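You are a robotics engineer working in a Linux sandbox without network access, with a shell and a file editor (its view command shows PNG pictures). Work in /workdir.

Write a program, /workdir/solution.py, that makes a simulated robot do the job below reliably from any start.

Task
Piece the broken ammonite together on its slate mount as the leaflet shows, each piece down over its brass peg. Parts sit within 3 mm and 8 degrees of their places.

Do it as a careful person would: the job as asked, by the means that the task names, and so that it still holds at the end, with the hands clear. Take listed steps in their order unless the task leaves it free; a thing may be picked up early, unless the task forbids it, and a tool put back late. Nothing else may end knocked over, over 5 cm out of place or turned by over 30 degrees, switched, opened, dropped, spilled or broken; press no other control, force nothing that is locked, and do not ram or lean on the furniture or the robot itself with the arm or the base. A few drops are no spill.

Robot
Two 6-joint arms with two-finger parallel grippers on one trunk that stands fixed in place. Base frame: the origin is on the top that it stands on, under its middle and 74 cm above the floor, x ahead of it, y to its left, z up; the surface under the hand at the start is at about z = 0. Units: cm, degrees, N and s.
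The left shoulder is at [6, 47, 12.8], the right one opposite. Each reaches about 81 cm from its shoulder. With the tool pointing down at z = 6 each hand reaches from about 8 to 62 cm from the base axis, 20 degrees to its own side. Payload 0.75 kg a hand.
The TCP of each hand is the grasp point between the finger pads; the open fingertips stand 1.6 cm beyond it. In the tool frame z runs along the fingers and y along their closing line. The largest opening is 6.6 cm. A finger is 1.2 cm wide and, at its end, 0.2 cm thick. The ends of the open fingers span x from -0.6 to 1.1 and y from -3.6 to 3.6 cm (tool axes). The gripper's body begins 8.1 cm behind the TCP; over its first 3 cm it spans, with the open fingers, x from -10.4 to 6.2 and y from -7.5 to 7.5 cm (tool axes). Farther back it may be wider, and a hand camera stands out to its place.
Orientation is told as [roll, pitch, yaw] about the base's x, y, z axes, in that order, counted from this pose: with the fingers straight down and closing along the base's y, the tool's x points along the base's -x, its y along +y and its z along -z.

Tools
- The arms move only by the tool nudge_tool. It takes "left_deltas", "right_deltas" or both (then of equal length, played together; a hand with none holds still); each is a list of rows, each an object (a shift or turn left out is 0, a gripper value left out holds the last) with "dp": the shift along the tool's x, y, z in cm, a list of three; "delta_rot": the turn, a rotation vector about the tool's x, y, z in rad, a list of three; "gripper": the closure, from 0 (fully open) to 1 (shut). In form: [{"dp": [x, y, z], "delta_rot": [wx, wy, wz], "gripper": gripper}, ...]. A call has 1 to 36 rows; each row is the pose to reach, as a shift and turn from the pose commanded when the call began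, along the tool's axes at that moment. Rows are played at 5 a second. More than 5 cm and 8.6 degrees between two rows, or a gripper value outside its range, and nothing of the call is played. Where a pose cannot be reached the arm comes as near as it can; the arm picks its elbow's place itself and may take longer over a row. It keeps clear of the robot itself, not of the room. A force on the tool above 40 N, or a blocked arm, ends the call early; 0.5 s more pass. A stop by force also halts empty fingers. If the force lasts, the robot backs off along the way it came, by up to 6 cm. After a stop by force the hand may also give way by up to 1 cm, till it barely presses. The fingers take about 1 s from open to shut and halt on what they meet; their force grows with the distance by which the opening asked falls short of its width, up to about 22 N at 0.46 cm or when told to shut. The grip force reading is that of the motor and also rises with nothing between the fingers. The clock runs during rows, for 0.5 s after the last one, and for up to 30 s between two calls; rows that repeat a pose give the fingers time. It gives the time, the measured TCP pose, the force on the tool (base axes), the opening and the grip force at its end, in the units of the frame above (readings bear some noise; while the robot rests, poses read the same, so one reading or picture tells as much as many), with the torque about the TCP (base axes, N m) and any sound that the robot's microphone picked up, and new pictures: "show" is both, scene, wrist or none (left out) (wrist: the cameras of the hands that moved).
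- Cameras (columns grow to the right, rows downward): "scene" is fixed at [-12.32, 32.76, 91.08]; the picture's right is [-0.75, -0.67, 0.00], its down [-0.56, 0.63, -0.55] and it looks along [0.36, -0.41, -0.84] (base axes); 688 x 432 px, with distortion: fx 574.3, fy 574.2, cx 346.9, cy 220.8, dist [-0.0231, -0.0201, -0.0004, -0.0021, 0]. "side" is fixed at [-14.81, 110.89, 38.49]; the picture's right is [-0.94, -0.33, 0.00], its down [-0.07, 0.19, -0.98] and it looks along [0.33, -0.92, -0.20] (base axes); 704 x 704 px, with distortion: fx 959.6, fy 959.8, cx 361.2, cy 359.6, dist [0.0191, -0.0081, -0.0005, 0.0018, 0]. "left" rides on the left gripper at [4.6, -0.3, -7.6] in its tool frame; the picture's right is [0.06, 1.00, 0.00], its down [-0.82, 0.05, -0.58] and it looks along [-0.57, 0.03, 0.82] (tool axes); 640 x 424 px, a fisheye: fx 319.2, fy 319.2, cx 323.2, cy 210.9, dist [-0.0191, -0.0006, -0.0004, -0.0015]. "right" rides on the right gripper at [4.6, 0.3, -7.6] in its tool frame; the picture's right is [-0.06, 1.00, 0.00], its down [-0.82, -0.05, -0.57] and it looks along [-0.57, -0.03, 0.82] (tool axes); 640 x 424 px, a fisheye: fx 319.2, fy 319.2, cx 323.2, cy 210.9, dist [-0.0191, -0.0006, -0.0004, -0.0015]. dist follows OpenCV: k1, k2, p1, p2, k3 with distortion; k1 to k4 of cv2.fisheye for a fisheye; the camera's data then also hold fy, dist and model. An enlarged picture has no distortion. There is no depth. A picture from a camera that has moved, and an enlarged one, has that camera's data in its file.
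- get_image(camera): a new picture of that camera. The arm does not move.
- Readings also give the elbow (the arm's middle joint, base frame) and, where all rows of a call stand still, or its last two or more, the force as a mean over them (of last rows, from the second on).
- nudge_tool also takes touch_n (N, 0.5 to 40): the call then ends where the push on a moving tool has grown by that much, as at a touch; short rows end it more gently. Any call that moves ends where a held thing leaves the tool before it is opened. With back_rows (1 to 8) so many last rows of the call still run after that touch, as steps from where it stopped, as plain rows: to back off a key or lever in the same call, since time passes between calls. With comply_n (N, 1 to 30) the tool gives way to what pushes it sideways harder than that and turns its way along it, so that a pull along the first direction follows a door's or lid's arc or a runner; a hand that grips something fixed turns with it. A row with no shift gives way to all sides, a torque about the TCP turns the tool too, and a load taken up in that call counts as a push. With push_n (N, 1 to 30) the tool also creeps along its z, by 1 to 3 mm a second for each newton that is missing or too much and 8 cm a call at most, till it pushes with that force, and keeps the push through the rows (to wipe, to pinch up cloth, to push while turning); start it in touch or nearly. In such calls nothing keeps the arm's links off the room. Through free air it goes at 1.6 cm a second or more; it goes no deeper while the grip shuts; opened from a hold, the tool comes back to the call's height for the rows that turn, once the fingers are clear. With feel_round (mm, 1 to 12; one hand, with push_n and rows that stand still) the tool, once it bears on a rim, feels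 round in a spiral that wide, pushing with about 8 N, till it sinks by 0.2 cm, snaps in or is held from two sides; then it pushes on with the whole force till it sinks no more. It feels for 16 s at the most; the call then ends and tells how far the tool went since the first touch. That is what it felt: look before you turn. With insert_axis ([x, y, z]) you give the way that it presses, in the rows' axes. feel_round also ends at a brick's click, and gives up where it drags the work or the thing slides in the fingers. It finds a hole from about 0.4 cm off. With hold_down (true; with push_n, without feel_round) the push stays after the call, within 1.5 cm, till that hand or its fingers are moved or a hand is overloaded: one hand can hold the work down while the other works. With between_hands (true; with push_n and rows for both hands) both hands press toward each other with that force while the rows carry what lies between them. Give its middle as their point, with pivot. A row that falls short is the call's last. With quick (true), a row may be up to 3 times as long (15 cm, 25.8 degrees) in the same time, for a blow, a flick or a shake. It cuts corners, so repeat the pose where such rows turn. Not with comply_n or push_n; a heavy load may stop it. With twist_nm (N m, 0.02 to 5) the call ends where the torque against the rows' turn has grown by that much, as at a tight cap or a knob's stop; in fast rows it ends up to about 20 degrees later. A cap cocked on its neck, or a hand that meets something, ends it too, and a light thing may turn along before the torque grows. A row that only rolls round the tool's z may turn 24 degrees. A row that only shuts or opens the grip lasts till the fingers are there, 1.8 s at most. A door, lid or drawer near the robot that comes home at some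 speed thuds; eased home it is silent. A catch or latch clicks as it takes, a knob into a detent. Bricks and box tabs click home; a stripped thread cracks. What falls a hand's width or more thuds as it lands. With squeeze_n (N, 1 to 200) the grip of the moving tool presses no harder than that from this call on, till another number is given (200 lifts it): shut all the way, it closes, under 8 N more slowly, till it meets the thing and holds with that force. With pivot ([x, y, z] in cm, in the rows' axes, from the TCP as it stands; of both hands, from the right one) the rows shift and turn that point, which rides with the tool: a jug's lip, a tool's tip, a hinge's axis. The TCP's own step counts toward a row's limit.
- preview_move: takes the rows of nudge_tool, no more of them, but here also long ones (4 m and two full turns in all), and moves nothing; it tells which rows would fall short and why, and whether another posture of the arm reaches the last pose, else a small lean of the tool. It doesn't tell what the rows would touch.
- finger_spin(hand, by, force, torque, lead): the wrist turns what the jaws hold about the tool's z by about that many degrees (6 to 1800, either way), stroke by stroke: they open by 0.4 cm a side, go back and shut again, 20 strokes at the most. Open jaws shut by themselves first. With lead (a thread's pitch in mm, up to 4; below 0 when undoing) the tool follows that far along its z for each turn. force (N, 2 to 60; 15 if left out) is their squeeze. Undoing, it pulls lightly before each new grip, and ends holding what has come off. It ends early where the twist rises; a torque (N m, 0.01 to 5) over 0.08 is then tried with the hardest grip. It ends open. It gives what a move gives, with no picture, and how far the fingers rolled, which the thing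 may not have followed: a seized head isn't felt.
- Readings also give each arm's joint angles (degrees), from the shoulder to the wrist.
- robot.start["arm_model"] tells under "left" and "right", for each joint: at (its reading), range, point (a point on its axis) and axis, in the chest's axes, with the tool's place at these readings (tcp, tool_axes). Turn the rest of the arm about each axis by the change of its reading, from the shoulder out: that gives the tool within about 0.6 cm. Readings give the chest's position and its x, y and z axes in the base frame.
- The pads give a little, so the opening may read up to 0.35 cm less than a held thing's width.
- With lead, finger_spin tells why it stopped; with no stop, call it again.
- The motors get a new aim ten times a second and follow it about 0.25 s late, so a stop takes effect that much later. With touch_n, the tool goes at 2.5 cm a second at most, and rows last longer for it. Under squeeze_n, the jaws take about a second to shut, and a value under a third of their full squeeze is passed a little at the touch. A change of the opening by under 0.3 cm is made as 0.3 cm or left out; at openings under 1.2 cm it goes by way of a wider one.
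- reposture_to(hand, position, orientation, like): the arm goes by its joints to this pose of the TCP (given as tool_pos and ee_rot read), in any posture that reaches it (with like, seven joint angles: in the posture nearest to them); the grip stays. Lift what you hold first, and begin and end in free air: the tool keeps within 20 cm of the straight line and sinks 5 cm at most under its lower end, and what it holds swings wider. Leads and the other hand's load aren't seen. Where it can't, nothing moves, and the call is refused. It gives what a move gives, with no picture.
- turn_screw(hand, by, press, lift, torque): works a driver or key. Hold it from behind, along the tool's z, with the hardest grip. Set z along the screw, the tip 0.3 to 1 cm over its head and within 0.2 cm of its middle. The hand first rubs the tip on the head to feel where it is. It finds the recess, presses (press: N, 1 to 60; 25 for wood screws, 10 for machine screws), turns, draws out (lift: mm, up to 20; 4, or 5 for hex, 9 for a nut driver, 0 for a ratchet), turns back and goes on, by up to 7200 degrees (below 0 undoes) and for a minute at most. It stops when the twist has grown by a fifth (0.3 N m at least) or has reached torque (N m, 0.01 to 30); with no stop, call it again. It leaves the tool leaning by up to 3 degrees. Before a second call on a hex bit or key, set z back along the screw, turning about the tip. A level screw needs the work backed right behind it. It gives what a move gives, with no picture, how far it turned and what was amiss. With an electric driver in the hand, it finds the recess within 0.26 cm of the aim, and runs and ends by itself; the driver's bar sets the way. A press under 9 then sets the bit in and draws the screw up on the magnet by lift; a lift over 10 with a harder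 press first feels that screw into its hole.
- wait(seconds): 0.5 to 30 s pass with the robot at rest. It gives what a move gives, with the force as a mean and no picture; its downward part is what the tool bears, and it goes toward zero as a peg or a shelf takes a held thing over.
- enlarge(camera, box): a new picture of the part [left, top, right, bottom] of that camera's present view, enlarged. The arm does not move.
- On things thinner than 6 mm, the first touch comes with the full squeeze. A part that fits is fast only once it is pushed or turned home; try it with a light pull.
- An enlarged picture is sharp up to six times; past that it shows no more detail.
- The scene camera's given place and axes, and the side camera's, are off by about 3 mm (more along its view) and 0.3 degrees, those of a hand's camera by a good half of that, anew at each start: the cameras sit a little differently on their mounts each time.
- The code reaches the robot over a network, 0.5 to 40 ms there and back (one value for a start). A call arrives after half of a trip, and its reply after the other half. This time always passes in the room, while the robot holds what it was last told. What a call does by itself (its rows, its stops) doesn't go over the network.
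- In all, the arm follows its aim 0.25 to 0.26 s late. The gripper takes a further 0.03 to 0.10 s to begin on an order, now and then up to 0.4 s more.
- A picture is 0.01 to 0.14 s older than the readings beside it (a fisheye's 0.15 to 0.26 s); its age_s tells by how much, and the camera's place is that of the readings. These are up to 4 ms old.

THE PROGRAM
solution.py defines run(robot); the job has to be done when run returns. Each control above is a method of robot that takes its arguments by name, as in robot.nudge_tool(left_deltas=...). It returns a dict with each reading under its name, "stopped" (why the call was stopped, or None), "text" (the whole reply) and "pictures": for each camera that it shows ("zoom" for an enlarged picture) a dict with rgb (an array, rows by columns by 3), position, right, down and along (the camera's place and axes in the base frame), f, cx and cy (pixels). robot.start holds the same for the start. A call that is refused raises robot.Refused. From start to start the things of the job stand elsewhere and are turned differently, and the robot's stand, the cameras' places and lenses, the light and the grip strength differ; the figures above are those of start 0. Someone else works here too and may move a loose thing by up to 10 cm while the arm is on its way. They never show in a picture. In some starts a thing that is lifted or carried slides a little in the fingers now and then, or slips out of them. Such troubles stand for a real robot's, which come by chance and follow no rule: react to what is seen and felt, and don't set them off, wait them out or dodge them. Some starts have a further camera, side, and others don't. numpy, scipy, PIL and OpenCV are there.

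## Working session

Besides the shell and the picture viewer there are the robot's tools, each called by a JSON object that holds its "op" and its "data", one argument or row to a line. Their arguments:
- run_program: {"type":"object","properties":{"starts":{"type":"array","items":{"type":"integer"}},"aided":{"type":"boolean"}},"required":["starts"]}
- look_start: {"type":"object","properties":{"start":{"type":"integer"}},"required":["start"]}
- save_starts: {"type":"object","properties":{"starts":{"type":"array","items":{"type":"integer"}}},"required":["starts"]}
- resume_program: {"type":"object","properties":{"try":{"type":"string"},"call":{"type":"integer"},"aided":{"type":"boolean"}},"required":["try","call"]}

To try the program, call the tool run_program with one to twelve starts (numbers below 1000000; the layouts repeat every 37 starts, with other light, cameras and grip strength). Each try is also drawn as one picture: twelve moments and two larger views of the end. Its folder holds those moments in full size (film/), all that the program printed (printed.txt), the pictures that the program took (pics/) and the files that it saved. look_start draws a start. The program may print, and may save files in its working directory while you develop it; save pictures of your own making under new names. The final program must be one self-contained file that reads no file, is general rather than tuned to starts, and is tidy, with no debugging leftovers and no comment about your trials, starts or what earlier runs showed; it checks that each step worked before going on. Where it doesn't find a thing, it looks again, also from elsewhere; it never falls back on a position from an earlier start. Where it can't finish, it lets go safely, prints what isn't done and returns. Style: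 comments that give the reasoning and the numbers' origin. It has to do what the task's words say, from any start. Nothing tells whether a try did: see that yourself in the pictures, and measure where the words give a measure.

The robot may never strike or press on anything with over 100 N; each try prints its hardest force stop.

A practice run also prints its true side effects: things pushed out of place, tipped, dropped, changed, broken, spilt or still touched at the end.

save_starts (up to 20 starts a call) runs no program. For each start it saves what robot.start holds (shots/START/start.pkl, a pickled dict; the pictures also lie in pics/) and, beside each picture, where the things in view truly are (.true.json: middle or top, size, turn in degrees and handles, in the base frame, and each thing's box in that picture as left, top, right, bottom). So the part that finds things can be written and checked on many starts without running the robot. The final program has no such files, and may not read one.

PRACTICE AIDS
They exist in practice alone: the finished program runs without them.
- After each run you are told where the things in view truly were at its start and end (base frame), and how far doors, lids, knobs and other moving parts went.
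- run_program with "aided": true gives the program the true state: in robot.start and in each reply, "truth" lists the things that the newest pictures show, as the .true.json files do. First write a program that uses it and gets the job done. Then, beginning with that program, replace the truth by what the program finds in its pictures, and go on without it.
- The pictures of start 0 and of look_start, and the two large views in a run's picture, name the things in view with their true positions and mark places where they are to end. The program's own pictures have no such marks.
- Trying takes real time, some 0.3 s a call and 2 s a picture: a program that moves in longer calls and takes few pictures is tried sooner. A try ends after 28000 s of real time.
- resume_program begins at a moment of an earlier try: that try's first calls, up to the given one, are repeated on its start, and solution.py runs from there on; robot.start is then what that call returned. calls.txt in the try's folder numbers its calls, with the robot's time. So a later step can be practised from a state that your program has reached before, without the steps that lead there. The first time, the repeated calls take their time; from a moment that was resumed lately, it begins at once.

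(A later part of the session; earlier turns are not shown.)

```bash
cd /workdir; grep -E "calib|survey" runs/008_start2/notes.txt | head -8 | cut -c1-200; echo; grep -vE "survey|over|at grasp" runs/008_start6/notes.txt | awk '/examine 4/{f=1} f' | cut -c1-170 | head -70; echo; grep -E -B6 -A3 "SETBACK" runs/008_start10/notes.txt | cut -c1-200; grep -c BLOCKED runs/008*/notes.txt
```

```text
[16] calibrated left 7 2.36 [33.96 -3.86] -87.97 [ 0.    0.01 -0.12  0.97 -0.   -0.37  0.3  -0.11  0.   -0.    0.   -0.1  -0.33  0.54  0.    0.94 -0.49  0.3  -0.17 -0.84 -0.72]
[31] calibrated right 7 2.05 [33.96 -3.86] -87.97 [ 1.01  0.12  0.01 -0.26 -0.4  -0.18  0.1   0.15  0.25  1.06  0.28 -0.17 -0.75 -1.56  0.13 -0.26 -0.81 -1.09  0.65  0.56  0.41]
[34] survey right (19, 20)
[36] survey right (32, 20)
[38] survey right (33, 37)
[40] survey right (21, 35) 8:0.91[ 38.15 -38.08   1.2 ]
[43] survey left (19, 20) 0:1.00[37.65 15.35  0.71] 1:0.94[31.05 28.69  0.8 ] 3:1.00[42.75 17.62  0.82] 6:0.96[27.32 14.21  0.97] 7:0.97[43.86 30.01  0.97] 8:0.91[ 38.15 -38.08   1.2 ]
[45] survey left (32, 20) 0:1.00[37.65 15.35  0.71] 1:0.98[31.05 28.73  0.66] 3:1.00[42.75 17.62  0.82] 6:0.96[27.32 14.21  0.97] 7:0.97[43.86 30.01  0.97] 8:0.91[ 38.15 -38.08   1.2 ]

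[173] examine 4 (0, 3.141592653589793, 0.13962634015954636, 4.932410746082274) False [ 27.35 -26.32   0.9 ] 2.62 0.96 0.92
[178] in hand 2.93 [-0.01 -0.14  0.02 -0.25 -0.12 -1.11] 0.37 0.95
[180] in hand 2.93 [-0.    0.   -0.   -0.12  0.03  0.02] 0.96 0.96
[181] STOPPED stopped in row 15 (right hand): the held thing left the tool; the commanded pose is now the measured one
[181] SETBACK 4 the right arm was stopped: stopped in row 15 (right hand): the held thing left the tool; the commanded pose is now the measured one
[186] sight 4
[189] sight 4
[191] sight 4
[194] sight 4 5:1.00[ 18.89 -21.68   0.82] 4:0.46[ 19.74 -22.65   3.13] 5:0.44[ 19.06 -21.42   1.04]
[228] SETBACK 4 it is nowhere to be seen
[265] SETBACK 4 it is nowhere to be seen
[274] sight 4 4:0.99[ 32.03 -12.85   1.85] 5:0.97[ 31.57 -12.11   0.1 ] 5:0.32[ 31.55 -12.38   0.42]
[276] examine 4 (0, 0, -0.13962634015954636, 4.932410746082274) False [ 32.01 -12.81   1.75] 1.18 0.97 0.96
[281] in hand 2.89 [-0.03 -0.03 -0.03  0.15  0.33  0.41] 0.96 0.96
[283] in hand 2.89 [-0.    0.   -0.    0.04  0.09  0.07] 0.96 0.96
[285] in hand 2.89 [-0.   -0.01 -0.    0.02  0.01 -0.21] 0.90 0.90
[285] mount 118 121 [-0.01  0.06  0.01  0.02  0.07  0.02]
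[287] in hand 2.89 [-0.01  0.01  0.   -0.03  0.11 -0.29] 0.97 0.97
[291] down [ 0.   -0.1   0.12 -0.99  0.09  0.41]
[292] in hand 2.89 [-0.01 -0.   -0.    0.05  0.22 -0.07] 0.92 0.92
[298] sits 4 [ 0.02 -0.02  0.18  0.13  0.27  0.41] 0.97
[300] sight 5 5:0.49[ 18.65 -21.8   -0.01] 5:0.42[ 18.47 -21.     0.15] 6:0.39[ 19.37 -21.57  -1.05] 6:0.23[ 18.25 -21.29  -0.3 ]
[303] sight 5 5:0.79[ 18.51 -21.77   0.64] 6:0.40[ 18.46 -21.23  -0.87] 5:0.26[ 18.16 -20.81   0.49]
[305] sight 5 5:0.42[ 18.76 -21.8   -0.63] 5:0.37[ 18.37 -21.34   0.24]
[308] sight 5 6:0.39[ 18.72 -20.45   0.33] 5:0.34[ 18.06 -20.68  -0.01] 6:0.31[ 17.79 -20.67  -0.07] 5:0.30[ 18.47 -21.46  -0.17]
[310] sight 5 6:0.43[ 19.04 -21.2    0.89] 5:0.42[ 18.4  -21.69  -0.29] 5:0.34[ 18.05 -21.27   0.63]
[313] sight 5 5:0.99[ 18.73 -21.71   0.61] 6:0.27[ 18.08 -20.63   0.45] 5:0.24[ 17.85 -21.     0.61] 6:0.24[ 17.92 -20.85   0.27]
[315] sight 5 5:0.49[ 18.79 -21.84  -0.25] 6:0.33[ 17.95 -21.56   0.18] 5:0.28[ 18.36 -21.12   0.34]
[318] sight 5
[320] sight 5 5:0.51[ 18.45 -21.76  -0.22] 5:0.33[ 18.35 -21.38   0.02]
[323] sight 5 5:0.35[ 17.61 -21.56  -0.13] 6:0.32[ 18.01 -20.56   0.61] 6:0.27[ 17.72 -21.24   0.24] 5:0.18[ 17.96 -20.85   0.16]
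[327] sight 5 5:0.53[ 18.72 -21.69  -0.31] 6:0.32[ 17.94 -21.1    0.09] 5:0.30[ 18.14 -21.23   0.57]
[330] sight 5 6:0.33[ 18.61 -20.59   0.63] 5:0.32[ 18.3  -21.43  -0.2 ] 5:0.31[ 17.88 -20.73   0.16] 6:0.24[ 17.71 -20.63  -0.27]
[332] sight 5 5:1.00[ 18.48 -21.62   0.87] 6:0.40[ 19.12 -21.38   0.51] 5:0.32[ 18.56 -21.17   0.36]
[332] SETBACK 5 its pose is not the same from one look to the next
[337] sight 5 5:0.49[ 18.78 -21.76  -0.36] 5:0.42[ 18.21 -21.11   0.43] 6:0.27[ 18.16 -21.47  -0.17]
[340] sight 5 5:0.77[ 18.56 -21.79   0.58] 6:0.43[ 18.92 -21.05  -0.84] 5:0.21[ 17.89 -20.58   0.03] 6:0.19[ 17.88 -20.69  -0.44]
[342] sight 5 5:0.46[ 18.78 -21.81  -0.56] 5:0.31[ 18.37 -21.32   0.08]
[345] sight 5 6:0.39[ 18.69 -20.5    0.52] 5:0.35[ 18.48 -21.47  -0.18] 5:0.33[ 18.05 -20.52  -0.1 ] 6:0.27[ 17.71 -20.72   0.22]
[347] sight 5 5:0.38[ 18.3  -21.52  -0.57] 5:0.27[ 18.15 -21.23   0.19]
[350] sight 5 5:1.00[ 18.73 -21.71   0.62] 5:0.31[ 17.88 -21.17   0.84] 6:0.26[ 17.4  -20.99   0.11]
[352] sight 5 5:0.51[ 18.81 -21.81  -0.14] 5:0.40[ 18.16 -21.32   0.68] 6:0.32[ 18.19 -21.32  -0.18]
[355] sight 5
[357] sight 5 5:0.35[ 18.22 -21.32   0.49] 5:0.28[ 18.62 -21.75  -0.97]
[360] sight 5 5:0.34[ 17.62 -21.6    0.03] 5:0.33[ 18.2  -20.97   0.46] 6:0.23[ 17.7  -21.21  -0.18] 6:0.21[ 18.15 -21.02   0.37]
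[390] sight 5 5:0.54[ 18.75 -21.82  -0.18] 5:0.39[ 18.45 -21.02   0.22]
[393] sight 5 5:0.77[ 18.56 -21.78   0.59] 6:0.42[ 18.94 -21.07  -0.72] 5:0.28[ 17.99 -20.88   0.41] 6:0.26[ 18.64 -20.86   0.46]
[393] SETBACK 5 its pose is not the same from one look to the next
[398] sight 5 5:0.48[ 18.79 -21.85  -0.53] 5:0.35[ 18.39 -21.3    0.06]
[401] sight 5
[403] sight 5 5:0.35[ 18.06 -21.37   0.18] 5:0.29[ 18.61 -21.71  -0.93]
[406] sight 5 5:0.35[ 17.74 -21.64   0.01] 5:0.29[ 17.82 -21.07   0.64] 6:0.21[ 17.89 -21.77   0.08]
[436] sight 5 5:0.49[ 18.79 -21.83  -0.26] 5:0.39[ 18.24 -21.22   0.47]
[439] sight 5 5:0.39[ 18.24 -21.52   0.06] 6:0.33[ 18.68 -20.69   0.8 ] 5:0.29[ 17.83 -20.68   0.38] 6:0.23[ 17.3  -21.4    0.91]
[441] sight 5 5:0.35[ 18.32 -21.36   0.18] 5:0.31[ 18.54 -21.67  -0.86]
[444] sight 5 5:1.00[ 18.72 -21.73   0.7 ] 5:0.32[ 17.9  -21.18   0.9 ] 6:0.31[ 18.13 -20.6    0.51] 6:0.25[ 17.92 -21.23  -0.22]
[446] sight 5 5:0.57[ 18.64 -21.72  -0.05] 6:0.40[ 19.15 -21.77  -0.23] 5:0.39[ 18.21 -21.12   0.6 ] 6:0.26[ 18.31 -21.24  -0.19]
[449] sight 5 5:0.73[ 18.56 -21.79   0.61] 6:0.36[ 18.89 -21.03  -0.83] 5:0.28[ 17.99 -20.66   0.02] 6:0.26[ 18.68 -20.98   0.49]
[451] sight 5 5:0.42[ 18.83 -21.82  -0.63] 5:0.30[ 18.51 -21.13   0.12]
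[454] sight 5
[456] sight 5 5:1.00[ 18.47 -21.65   0.88] 6:0.35[ 19.13 -21.43   0.16] 5:0.33[ 18.29 -21.22   0.11]
[456] SETBACK 5 its pose is not the same from one look to the next
[461] sight 5 5:0.53[ 18.74 -21.75  -0.34] 5:0.33[ 18.33 -21.18   0.47]
[464] sight 5 5:0.81[ 18.52 -21.8    0.65] 6:0.39[ 18.52 -21.17  -0.98] 5:0.26[ 17.87 -20.68   0.16] 6:0.25[ 18.36 -21.07   0.69]
[466] sight 5 5:0.54[ 18.76 -21.79  -0.47] 5:0.38[ 18.27 -21.44   0.19]
[469] sight 5
[471] sight 5 5:0.42[ 18.43 -21.71  -0.37] 5:0.32[ 18.34 -21.28   0.21]
[474] sight 5 5:1.00[ 18.74 -21.74   0.64] 6:0.32[ 17.72 -21.39   0.26] 6:0.28[ 18.22 -20.65   0.63] 5:0.23[ 18.02 -20.97   0.57]
[476] sight 5 5:0.55[ 18.82 -21.82  -0.07] 6:0.35[ 18.27 -21.35  -0.07] 5:0.30[ 18.11 -21.19   0.82]
[479] sight 5 5:0.88[ 18.59 -21.76   0.6 ] 6:0.35[ 18.48 -21.26  -0.86] 5:0.35[ 17.99 -20.56   0.04] 6:0.14[ 17.63 -20.63  -0.01]

[63] survey right (33, 4) 0:1.00[43.77  6.86  0.68] 1:1.00[29.09 28.55  0.89] 2:0.99[ 25.82 -39.61   0.97] 3:1.00[41.17 13.29  0.81] 4:0.98[ 31.7  -30.19   0.96] 6:0.99[26.97 18.81  1.07] 7:1.00[39.69
[65] survey right (44, 38) 0:1.00[43.77  6.86  0.68] 1:1.00[29.09 28.55  0.89] 2:0.99[ 25.82 -39.61   0.97] 3:1.00[41.17 13.29  0.81] 4:0.98[ 31.7  -30.19   0.96] 6:0.99[26.97 18.81  1.07] 7:1.00[39.6
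[67] survey right (33, 56) 0:1.00[43.77  6.86  0.68] 1:1.00[29.09 28.55  0.89] 2:0.99[ 25.82 -39.61   0.97] 3:1.00[41.17 13.29  0.81] 4:0.98[ 31.7  -30.19   0.96] 6:0.99[26.97 18.81  1.07] 7:1.00[39.6
[70] sight 0 0:0.92[44.47  7.17  0.33] 0:0.31[44.24  7.14  0.32]
[72] examine 0 (0, 0, 0.13962634015954636, 4.119266233790427) True [44.41  7.38 -0.  ] 11.89 0.66 0.97
[75] at grasp [-0.07  0.05  0.21] 4.11
[77] SETBACK 0 it is not in the fingers
[82] sight 0
[85] sight 0 0:0.98[47.72 -0.85  0.31] 1:0.54[41.97 13.76  1.24] 0:0.47[42.23 13.75  1.53] 0:0.44[47.45 -0.85  0.5 ]
[89] sight 0 0:0.96[47.77 -1.26 -0.05] 0:0.35[47.56 -1.38  0.59] 1:0.30[47.72 -0.94 -1.87]
--
[276] survey left (44, 38) 6:0.99[27.01 18.84  1.09] 7:0.97[39.68 26.32  1.  ] 8:0.92[ 39.32 -40.57   0.89]
[278] survey left (33, 56) 6:0.99[27.01 18.84  1.09] 7:0.97[39.68 26.32  1.  ] 8:0.92[ 39.32 -40.57   0.89]
[281] survey right (18, 3) 6:0.99[27.01 18.84  1.09] 7:0.97[39.68 26.32  1.  ] 8:0.92[ 39.32 -40.57   0.89]
[283] survey right (33, 4) 6:0.99[27.01 18.84  1.09] 7:0.97[39.68 26.32  1.  ] 8:0.92[ 39.32 -40.57   0.89]
[285] survey right (44, 38) 6:0.99[27.01 18.84  1.09] 7:0.97[39.68 26.32  1.  ] 8:0.92[ 39.32 -40.57   0.89]
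[287] survey right (33, 56) 6:0.99[27.01 18.84  1.09] 7:0.97[39.68 26.32  1.  ] 8:0.92[ 39.32 -40.57   0.89]
[287] SETBACK 5 it is nowhere to be seen
[292] survey right (19, 20)
[294] survey right (32, 20)
[296] survey right (33, 37) 8:0.73[ 39.55 -40.43   0.74]
runs/008_start0/notes.txt:0
runs/008_start10/notes.txt:2
runs/008_start2/notes.txt:0
runs/008_start6/notes.txt:0
```

```bash
cd /workdir && ls && ls runs dev && wc -l src/*.py && cat src/a_model.py src/b_vision.py
```

```text
build.sh
dev
pics
runs
shots
solution.py
src
start0
dev:
M2.npy
base.py
cam.py
exp1.py
fitm.pkl
fitm.py
fitp.py
fitp2.py
hdr.py
kin.py
lib.py
mont.py
rec.py
show.py
t1.py
t10.py
t11.py
t11b.py
t12.py
t2.py
t3.py
t4.py
t5.py
t6.py
t7.py
t8.py
t9.py
t9b.py
t9c.py
t9d.py
t9e.py
v

runs:
003_start0
004_start0
005_start0
006_start0
006_start3
007_start0
008_start0
008_start10
008_start2
008_start6
  165 src/a_model.py
  299 src/b_vision.py
  204 src/c_arm.py
  113 src/d_plan.py
  372 src/e_job.py
 1153 total
"""Piece the broken ammonite together on its slate mount, smallest piece first (as the leaflet says).

A socket finds its peg only from about 2 mm off, while the arms' readings are wrong by millimetres
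and degrees.  So the white outlines on the mount serve as a calibration target for both arms, and
each piece is steered by the hand's camera, which sees the held piece and the outlines at once.

Units are cm and radians.  Poses are 4 x 4 matrices, in the base frame unless named otherwise.
"""
import collections
import itertools
import math

import cv2
import numpy as np
from scipy.ndimage import gaussian_filter1d
from scipy.optimize import least_squares
from scipy.spatial import cKDTree
from scipy.spatial.transform import Rotation

DEG = math.pi / 180


# --------------------------------------------------------------------------------------- poses

def shift(x=0.0, y=0.0, z=0.0):
    pose = np.eye(4)
    pose[:3, 3] = x, y, z
    return pose


def turn(x=0.0, y=0.0, z=0.0):
    """The pose of a rotation vector."""
    pose = np.eye(4)
    pose[:3, :3] = cv2.Rodrigues(np.array([x, y, z], float))[0]
    return pose


def from_twist(twist):
    return shift(*twist[:3]) @ turn(*twist[3:6])


def to_twist(pose):
    return np.r_[pose[:3, 3], Rotation.from_matrix(pose[:3, :3]).as_rotvec()]


def inv(pose):
    return np.linalg.inv(pose)


def apply(pose, points):
    return points @ pose[:3, :3].T + pose[:3, 3]


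def level_pose(x, y, z, yaw):
    return shift(x, y, z) @ turn(z=yaw)


def yaw_of(pose):
    return math.atan2(pose[1, 0], pose[0, 0])


def tilt_of(pose):
    return math.acos(np.clip(pose[2, 2], -1, 1))


def norm(vectors):
    return np.linalg.norm(vectors, axis=-1)


def perpendicular(vectors):
    return np.c_[-vectors[:, 1], vectors[:, 0]] / (norm(vectors)[:, None] + 1e-12)


# ------------------------------------------------------------------------- shapes of the things
# All figures were measured in enlarged pictures.  The mount's frame lies in the middle of the
# slate's top, x along its long side, with the brass label at -x, -y.  The shell is a logarithmic
# spiral; its angle is counted from the break at the fixed core, and a break comes every 52 degrees.

SLATE_HALF, SLATE_TOP, BOARD_TOP = np.array([13.5, 12.0]), 1.6, 0.8
LABEL = np.array([[-12.9, -11.4, 0], [-7.1, -11.4, 0], [-7.1, -9.8, 0], [-12.9, -9.8, 0]])
PEG_HEIGHT = 0.75
PIECES, SECTOR, CORE_START = 9, 52 * DEG, -490 * DEG
POLE = level_pose(-1.54, 1.47, 0, -134 * DEG)
BREAK_GAP = 0.55 * DEG  # each broken face stands back this far from the break's middle


def whorl(angle):
    """Radius of the shell's centre line (it grows 2.1 times a turn) and half the shell's width."""
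    radius = 4.0 * 2.1 ** (angle / (2 * math.pi))
    return radius, 0.18 * radius + 0.3


def polar(angle, radius, z=0.0):
    """Points in the mount's frame from the spiral's coordinates."""
    x, y, z = np.broadcast_arrays(radius * np.cos(angle), radius * np.sin(angle), z)
    return apply(POLE, np.stack([x, y, z], -1))


def shell(start, end, count):
    """Rings of surface points: a ribbed superellipse, cut flat where it rests on the slate."""
    power, middle = 3.2, 0.85
    angle = np.linspace(start + BREAK_GAP, end - BREAK_GAP, count)[:, None]
    radius, half = whorl(angle)
    phase = 2 * math.pi * angle / SECTOR    # a piece has seven ribs and swells toward its middle
    rib = 0.997 + 0.044 * np.cos(7 * phase) - 0.02 * np.cos(phase + 0.33)
    sunk = middle / rib
    below = np.arctan2(sunk, (1 - sunk ** power) ** (1 / power))
    around = -below + (math.pi + 2 * below) * np.linspace(0, 1, 31)
    reach = rib * (abs(np.cos(around)) ** power + abs(np.sin(around)) ** power) ** (-1 / power)
    return polar(angle, radius + half * reach * np.cos(around),
                 half * (middle + reach * np.sin(around)))


def seat_pose(k):
    """A piece's own frame on the mount: at its socket's mouth, x to its thick end, y inward."""
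    angle = (k + 0.5) * SECTOR
    return POLE @ turn(z=angle) @ shift(whorl(angle)[0]) @ turn(z=90 * DEG)


def outline_samples():
    """Points on the white outlines, with the lines' directions and widths (breaks are double)."""
    points, ahead, widths = [], [], []
    for k in range(PIECES):
        angle = (k + np.linspace(0.1, 0.9, 10 + k)) * SECTOR
        for side in (-1, 1):
            for store, at in ((points, angle), (ahead, angle + 1e-3)):
                radius, half = whorl(at)
                store.append(polar(at, radius + side * half))
            widths += [0.08] * len(angle)
    for k in range(PIECES + 1):
        radius, half = whorl(k * SECTOR)
        single = (k == 0) - (k == PIECES)
        angle = k * SECTOR + single * BREAK_GAP
        radii = radius + half * np.linspace(-0.75, 0.75, 7 + k)
        points.append(polar(angle, radii))
        ahead.append(polar(angle, radii + 0.01))
        widths += [0.08 if single else 0.08 + 2 * BREAK_GAP * radius] * len(radii)
    along = np.vstack(ahead) - np.vstack(points)
    return np.vstack(points), along / norm(along)[:, None], np.array(widths)


def box(low, high):
    """A box as two rings of corners."""
    return np.array(list(itertools.product(*zip(low, high))), float).reshape(2, 4, 3)


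SEAT = [seat_pose(k) for k in range(PIECES)]
SHAPE = [apply(inv(SEAT[k]), shell(k * SECTOR, (k + 1) * SECTOR, 57)) for k in range(PIECES)]
ROUGH = [rings[[0, 10, 22, 34, 46, 56], ::3] for rings in SHAPE]
HALF_WIDTH = [whorl((k + 0.5) * SECTOR)[1] for k in range(PIECES)]
HEIGHT = [rings[..., 2].max() for rings in SHAPE]
CORE = shell(CORE_START, 0, 60)[:, ::3]
PEGS = [apply(seat, box([-0.62, -0.22, 0], [0.62, 0.22, PEG_HEIGHT])) for seat in SEAT]
LINE_POINTS, LINE_ALONG, LINE_WIDTH = outline_samples()

# A finger as rings in the tool frame, its pad in the plane y = 0 (traced in the hand's pictures).
FINGER = np.array([[[x0, 0, z], [x1, 0, z], [x1, thick, z], [x0, thick, z]] for z, x0, x1, thick in
                   [(1.65, -0.2, 0.8, 0.2), (-2.9, -1.0, 1.6, 2.1), (-4.2, -1.0, 2.4, 3.5),
                    (-8.0, -0.3, 1.0, 3.7)]])


def fingers(opening):
    return [(FINGER + [0, opening / 2, 0]) * [1, side, 1] for side in (1, -1)]


# -------------------------------------------------------------------------------------- seeing

class View:
    """A picture with its camera.  `clear` marks the pixels that nothing known is covering."""

    def __init__(self, picture):
        self.rgb = picture["rgb"].astype(np.float32)
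        self.focal = np.array([picture["f"], picture.get("fy", picture["f"])])
        self.centre = np.array([picture["cx"], picture["cy"]])
        self.model, self.dist = picture.get("model"), picture.get("dist")
        axes = np.array([picture["right"], picture["down"], picture["along"]]).T
        self.pose = shift(*picture["position"]) @ turn(*Rotation.from_matrix(axes).as_rotvec())
        self.clear = np.zeros(self.rgb.shape[:2], bool)
        self.clear[4:-4, 4:-4] = True
        if self.model == "fisheye":     # its corners are black
            rows, columns = np.indices(self.clear.shape)
            radius = np.hypot(columns - self.centre[0], rows - self.centre[1])
            self.clear &= radius < 0.52 * self.clear.shape[1]
        # `warm` is 1 on shell, brass and wood and -1 on slate, felt and the table.  It goes by red
        # minus blue, less the picture's colour cast; the divide lies midway between the values
        # measured on shell and on felt at each brightness.  Burnt-out pixels tell nothing.
        red, green, blue = cv2.split(cv2.GaussianBlur(self.rgb, (0, 0), 0.8))
        brightness = (red + green + blue) / 3
        cast = np.percentile(((red - blue) / (brightness + 10))[self.clear], 15) * (brightness + 10)
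        divide = np.interp(brightness, [0, 110, 220, 255], [12, 40, 44, 22])
        warm = np.clip(2.5 * ((red - blue - cast) / divide - 1), -1, 1)
        self.warm = (warm * np.clip((252 - brightness) / 8, 0, 1)).astype(np.float32)

    def project(self, points):
        x, y, z = np.moveaxis((points - self.pose[:3, 3]) @ self.pose[:3, :3], -1, 0)
        if self.model == "fisheye":
            off_axis = np.hypot(x, y) + 1e-9
            angle = np.minimum(np.arctan2(off_axis, z), 1.55)   # the polynomial folds back beyond
            scale = angle * np.polyval(np.r_[self.dist[::-1], 1], angle ** 2) / off_axis
        else:
            scale = 1 / np.maximum(z, 0.1)
        x, y = x * scale, y * scale
        if self.model == "radial":
            k1, k2, p1, p2, k3 = self.dist
            r2 = np.minimum(x * x + y * y, 1.5)
            gain = 1 + r2 * (k1 + r2 * (k2 + r2 * k3))
            x, y = (x * gain + 2 * p1 * x * y + p2 * (r2 + 2 * x * x),
                    y * gain + 2 * p2 * x * y + p1 * (r2 + 2 * y * y))
        return np.stack([x, y], -1) * self.focal + self.centre

    def cover(self, bodies, margin=0):
        """The pixels that bodies (each given as rings) cover, widened by a margin in pixels."""
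        mask = np.zeros(self.clear.shape, np.uint8)
        for rings in bodies:
            fill_rings(mask, self.project(rings))
        return cv2.dilate(mask, disc(margin)) > 0

    def hide(self, bodies, margin):
        self.clear = self.clear & ~self.cover(bodies, margin)


def disc(radius):
    return cv2.getStructuringElement(cv2.MORPH_ELLIPSE, (2 * radius + 1, 2 * radius + 1))


def fill_rings(mask, pixels):
    fixed = np.round(np.clip(pixels, -5000, 5000) * 16).astype(np.int32)
    for i in range(len(fixed) - 1):
        cv2.fillConvexPoly(mask, cv2.convexHull(fixed[i:i + 2].reshape(-1, 2)), 1, cv2.LINE_8, 4)


def sample(image, pixels, method=cv2.INTER_LINEAR):
    pixels = pixels.astype(np.float32)
    return cv2.remap(image, pixels[..., 0], pixels[..., 1], method, borderMode=cv2.BORDER_REPLICATE)


def inside(mask, pixels):
    column, row = np.moveaxis(np.round(pixels).astype(int), -1, 0)
    within = (column >= 0) & (row >= 0) & (column < mask.shape[1]) & (row < mask.shape[0])
    return within & mask[row * within, column * within]


def best_peaks(response, offsets, window):
    """Place and strength of the best peak in each row; near peaks count for more than far ones."""
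    left, middle, right = response[:, :-2], response[:, 1:-1], response[:, 2:]
    offsets = np.broadcast_to(offsets, response.shape)
    nearness = np.exp(-(offsets[:, 1:-1] / window) ** 2) * (abs(offsets[:, 1:-1]) <= window)
    merit = np.where((middle >= left) & (middle > right), middle * nearness, 0)
    at = np.arange(len(merit)), merit.argmax(1)
    between = 0.5 * (left[at] - right[at]) / np.minimum(left[at] - 2 * middle[at] + right[at], -1e-9)
    place = offsets[:, 1:-1][at] + np.clip(between, -1, 1) * (offsets[:, 1] - offsets[:, 0])
    return place, np.where(merit[at] > 0, middle[at], 0)


def pixel_slopes(view, pose, points, normals):
    """How far the points move along their normals (pixels) for a small twist of their pose."""
    here = view.project(apply(pose, points))
    moved = np.array([apply(pose @ from_twist(step), points) for step in 1e-4 * np.eye(6)])
    return ((view.project(moved) - here) * normals).sum(-1).T / 1e-4


def robust_step(slopes, misses, scale, drift, spread):
    """The twist that best removes the misses, with the information that the misses hold.

    Misses beyond `scale` pixels lose their weight.  `drift` is the twist from the expected pose
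    to the present one, `spread` the standard deviation of each of its six parts.
    """
    step, prior = np.zeros(6), np.diag(np.asarray(spread, float) ** -2)
    for _ in range(4):
        weights = 1 / (scale ** 2 + (misses - slopes @ step) ** 2)
        information = slopes.T @ (slopes * weights[:, None])
        step = np.linalg.solve(information + prior, slopes.T @ (weights * misses) - prior @ drift)
    return step, information


def spread_of(cm, degrees):
    return np.r_[np.broadcast_to(cm, 3), np.broadcast_to(degrees, 3) * DEG]


def mount_bodies(mount, seated):
    """All that stands on the slate: the core, the seated pieces and the bare pegs."""
    bodies = [CORE] + [apply(SEAT[k], ROUGH[k]) if k in seated else PEGS[k] for k in range(PIECES)]
    return [apply(mount, rings) for rings in bodies]


class MountFit:
    """The mount's pose, fitted to the white outlines in one view.

    The pose may differ from the guess by about `spread`, taken about the point `anchor`.
    """

    def __init__(self, view, guess, seated, anchor, spread, windows=(8, 5, 3, 2)):
        self.anchor = shift(*anchor)
        local = inv(self.anchor) @ guess
        points, ahead = apply(local, LINE_POINTS), apply(local, LINE_POINTS + 0.01 * LINE_ALONG)
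        whiteness = view.rgb.min(2)
        pose, self.hits, self.share, self.information = self.anchor, 0, 0.0, np.zeros((6, 6))
        for window in windows:
            free = view.clear & ~view.cover(mount_bodies(pose @ local, seated), 3)
            pixels = view.project(apply(pose, points))
            seen = inside(free, pixels)
            self.expected = int(seen.sum())
            if self.expected < 5:
                self.hits, self.share = 0, 0.0
                break
            pixels = pixels[seen]
            along = view.project(apply(pose, ahead[seen])) - pixels
            normals = perpendicular(along)
            # Profiles across the lines are sampled at a quarter of each line's width.
            stride = np.maximum(0.5, 25 * norm(along) * LINE_WIDTH[seen])
            offsets = stride[:, None] * np.arange(-2 * window - 8, 2 * window + 9)
            profiles = sample(whiteness, pixels[:, None] + offsets[..., None] * normals[:, None])
            ridges = gaussian_filter1d(profiles, 1.6, 1) - gaussian_filter1d(profiles, 3.6, 1)
            misses, strength = best_peaks(ridges, offsets, window)
            warm = sample(view.warm, (pixels + misses[:, None] * normals)[None])[0]
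            found = (strength > 3) & (warm < 0.6)
            slopes = pixel_slopes(view, pose, points[seen][found], normals[found])
            step, self.information = robust_step(slopes, misses[found], window / 5,
                                                 to_twist(inv(self.anchor) @ pose), spread)
            pose = pose @ from_twist(step)
            self.hits = int((abs(misses[found] - slopes @ step) < 0.8).sum())
            self.share = self.hits / self.expected
        self.pose = pose @ local
        self.good = self.hits >= 20 and self.share > 0.75


def find_mount(view, seated, spread):
    """Search a whole view for the outlines, at every turn.  Gives a good MountFit or None."""
    cell, corner, half = 0.25, np.array([-5.0, -55.0]), 56
    grid = np.stack(np.meshgrid(np.arange(300), np.arange(440)), -1) * cell + corner
    pixels = view.project(np.dstack([grid, np.full(grid.shape[:2], SLATE_TOP)]))
    thin = cv2.morphologyEx(view.rgb.min(2), cv2.MORPH_TOPHAT, disc(4))
    warm = view.warm > 0.6
    lines = np.clip(thin / 40 - 0.3, 0, 1) * (cv2.dilate(warm.astype(np.uint8), disc(1)) == 0)
    clear = inside(view.clear, pixels)
    lines = sample(cv2.GaussianBlur(lines, (0, 0), 1), pixels) * clear
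    lines = cv2.GaussianBlur(lines, (0, 0), 1.2) - cv2.GaussianBlur(lines, (0, 0), 4)
    warm = sample(warm.astype(np.float32), pixels) * clear
    # The warm core has to stand inside the outlines; that rules out the leaflet's many lines.
    near_core = cv2.blur(warm, (45, 45))[half:-half, half:-half] > 0.05
    free = cKDTree(np.vstack([b.reshape(-1, 3) for b in mount_bodies(np.eye(4), seated)]))
    bare = LINE_POINTS[free.query(LINE_POINTS)[0] > 0.9] if seated else LINE_POINTS
    candidates = []
    for yaw in np.arange(0, 360, 5) * DEG:
        pattern = np.zeros((2 * half + 1, 2 * half + 1), np.float32)
        columns, rows = np.round(apply(turn(z=yaw), bare)[:, :2].T / cell + half).astype(int)
        pattern[rows, columns] = 1
        match = cv2.matchTemplate(lines, pattern, cv2.TM_CCORR) * near_core
        _, score, _, place = cv2.minMaxLoc(match)
        candidates.append((score, yaw, *((np.array(place) + half) * cell + corner)))
    fits = [MountFit(view, level_pose(x, y, SLATE_TOP, yaw), seated, (x, y, SLATE_TOP), spread,
                     (12, 12, 8, 8, 5, 3, 2)) for _, yaw, x, y in sorted(candidates)[-14:]]
    return max((fit for fit in fits if fit.good), key=lambda fit: fit.hits * fit.share, default=None)


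def contour_samples(view, k, pose):
    """Where a piece's edges should show: pixels, outward normals, points on the piece, and
    which of them lie on its silhouette (the others are the rims of its broken faces)."""
    rings = SHAPE[k]
    pixels = view.project(apply(pose, rings))
    origin = pixels.min((0, 1)) - 2
    size = (pixels.max((0, 1)) + 2 - origin).max()
    zoom = min(5, 700 / size)
    mask = np.zeros((int(size * zoom) + 2,) * 2, np.uint8)
    fill_rings(mask, (pixels - origin) * zoom)
    border = max(cv2.findContours(mask, cv2.RETR_EXTERNAL, cv2.CHAIN_APPROX_NONE)[0], key=len)
    border, stride = border[:, 0].astype(float), max(1, int(2.5 * zoom))
    normals = perpendicular(gaussian_filter1d(border, 4, 0, order=1, mode="wrap")[::stride])
    edge = gaussian_filter1d(border, 2, 0, mode="wrap")[::stride] / zoom + origin
    points = rings.reshape(-1, 3)[cKDTree(pixels.reshape(-1, 2)).query(edge)[1]]
    silhouette, outer = cKDTree(edge), len(edge)
    eye = apply(inv(pose), view.pose[:3, 3])
    for end, outward in ((0, -1), (-1, 1)):
        facing = outward * np.cross(rings[end, -1] - rings[end, 0], [0, 0, 1])
        if facing @ (eye - rings[end, 0]) > 0:
            apart = silhouette.query(pixels[end, 1:-1])[0] > 5
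            edge = np.r_[edge, pixels[end, 1:-1][apart]]
            normals = np.r_[normals, perpendicular(pixels[end, 2:] - pixels[end, :-2])[apart]]
            points = np.r_[points, rings[end, 1:-1][apart]]
    seen = inside(view.clear, edge)
    return edge[seen], normals[seen], points[seen], (np.arange(len(edge)) < outer)[seen]


def edge_misses(view, edge, normals, outer, window):
    """How far along its normal each edge really lies, and whether one was found."""
    offsets = np.arange(-window - 3, window + 3.01, 0.5)
    across = edge[:, None] + offsets[:, None] * normals[:, None]
    if window > 3:      # from afar only the end of the warm colour is safe; ribs would mislead
        cooling = -gaussian_filter1d(sample(view.warm, across), 2, 1, order=1)
        misses, strength = best_peaks(cooling, offsets, window)
        return misses, outer & (strength > 0.1)
    slope = gaussian_filter1d(sample(view.rgb, across, cv2.INTER_CUBIC), 1.5, 1, order=1)
    contrast = np.sqrt((slope ** 2).mean(2) + 2 * (slope[..., 0] - slope[..., 2]) ** 2)
    misses, strength = best_peaks(contrast, offsets, window)
    return misses, strength > 2


def fit_piece(views, k, pose, spread, expected=None, windows=(10, 7, 5, 3, 2, 2)):
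    """Fit piece k to its edges in the views.  Gives its pose and the share of edges that match."""
    expected = pose if expected is None else expected
    share = 0.0
    for window in windows:
        slopes, misses, count = [np.zeros((0, 6))], [np.zeros(0)], 0
        for view in views:
            edge, normals, points, outer = contour_samples(view, k, pose)
            if len(edge):
                miss, found = edge_misses(view, edge, normals, outer, window)
                slopes.append(pixel_slopes(view, pose, points[found], normals[found]))
                misses.append(miss[found])
                count += len(edge)
        if count < 20:
            return pose, 0.0
        slopes, misses = np.vstack(slopes), np.concatenate(misses)
        step, _ = robust_step(slopes, misses, window / 3, to_twist(inv(expected) @ pose), spread)
        pose = pose @ from_twist(step)
        share = (abs(misses - slopes @ step) < 0.9).sum() / count
    return pose, share


def spot_pieces(view, kinds, centre, extent):
    """Warm shapes within `extent` of a point that look like pieces of these kinds.

    Gives a list for each shape, of the (k, rough pose) that it might be.
    """
    cell, plane, half = 0.2, 2.5, 42
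    steps, eye = np.arange(-extent - half * cell, extent + half * cell, cell), view.pose[:3, 3]
    grid = np.stack(np.meshgrid(steps + centre[0], steps + centre[1]), -1)
    pixels = view.project(np.dstack([grid, np.full(grid.shape[:2], plane)]))
    clear = inside(view.clear, pixels)
    # The opening wipes out the boards' wooden rims, which are narrower than any piece.
    warm = cv2.morphologyEx(sample(view.warm, pixels) * clear, cv2.MORPH_CLOSE, disc(1))
    warm = np.where(clear, cv2.morphologyEx(warm, cv2.MORPH_OPEN, disc(3)), 0).astype(np.float32)
    blobs = cv2.connectedComponentsWithStats((warm[half:-half, half:-half] > 0).astype(np.uint8))[2]
    shapes = []
    for left, top, width, height, area in blobs[1:]:
        if not 4 < area * cell ** 2 < 200:
            continue
        patch = warm[top:top + height + 2 * half, left:left + width + 2 * half]
        places = grid[top + half:top + half + height, left + half:left + half + width]
        middle = places.mean((0, 1))
        trials = [(k, level_pose(*middle, BOARD_TOP, yaw))
                  for k in kinds for yaw in np.arange(0, 360, 12) * DEG]
        scores = []
        for k, pose in trials:
            rays = apply(pose, ROUGH[k]) - eye
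            shadow = eye[:2] + rays[..., :2] * (plane - eye[2]) / rays[..., 2:]
            body = np.zeros((2 * half + 1, 2 * half + 1), np.uint8)
            fill_rings(body, (shadow - middle) / cell + half)
            rim = cv2.dilate(body, disc(2)) - body
            pattern = (body / max(body.sum(), 1) - rim / max(rim.sum(), 1)).astype(np.float32)
            scores.append(cv2.matchTemplate(patch, pattern / 2, cv2.TM_CCORR))
        scores = np.array(scores)
        while scores.max() > 0.6:
            apart = norm(places - places.reshape(-1, 2)[scores.max(0).argmax()])
            near = np.where(apart < 1.5, scores, 0).reshape(len(trials), -1)
            order = np.argsort(-near.max(1))
            shapes.append([])
            for i in order[near.max(1)[order] > near.max() - 0.12]:
                k, pose = trials[i]
                if all(k != j or pose[:3, 0] @ other[:3, 0] < 0.8 for j, other in shapes[-1]):
                    shapes[-1].append((k, shift(*places.reshape(-1, 2)[near[i].argmax()] - middle) @ pose))
            scores[:, apart < 2.2] = 0
    return shapes
```

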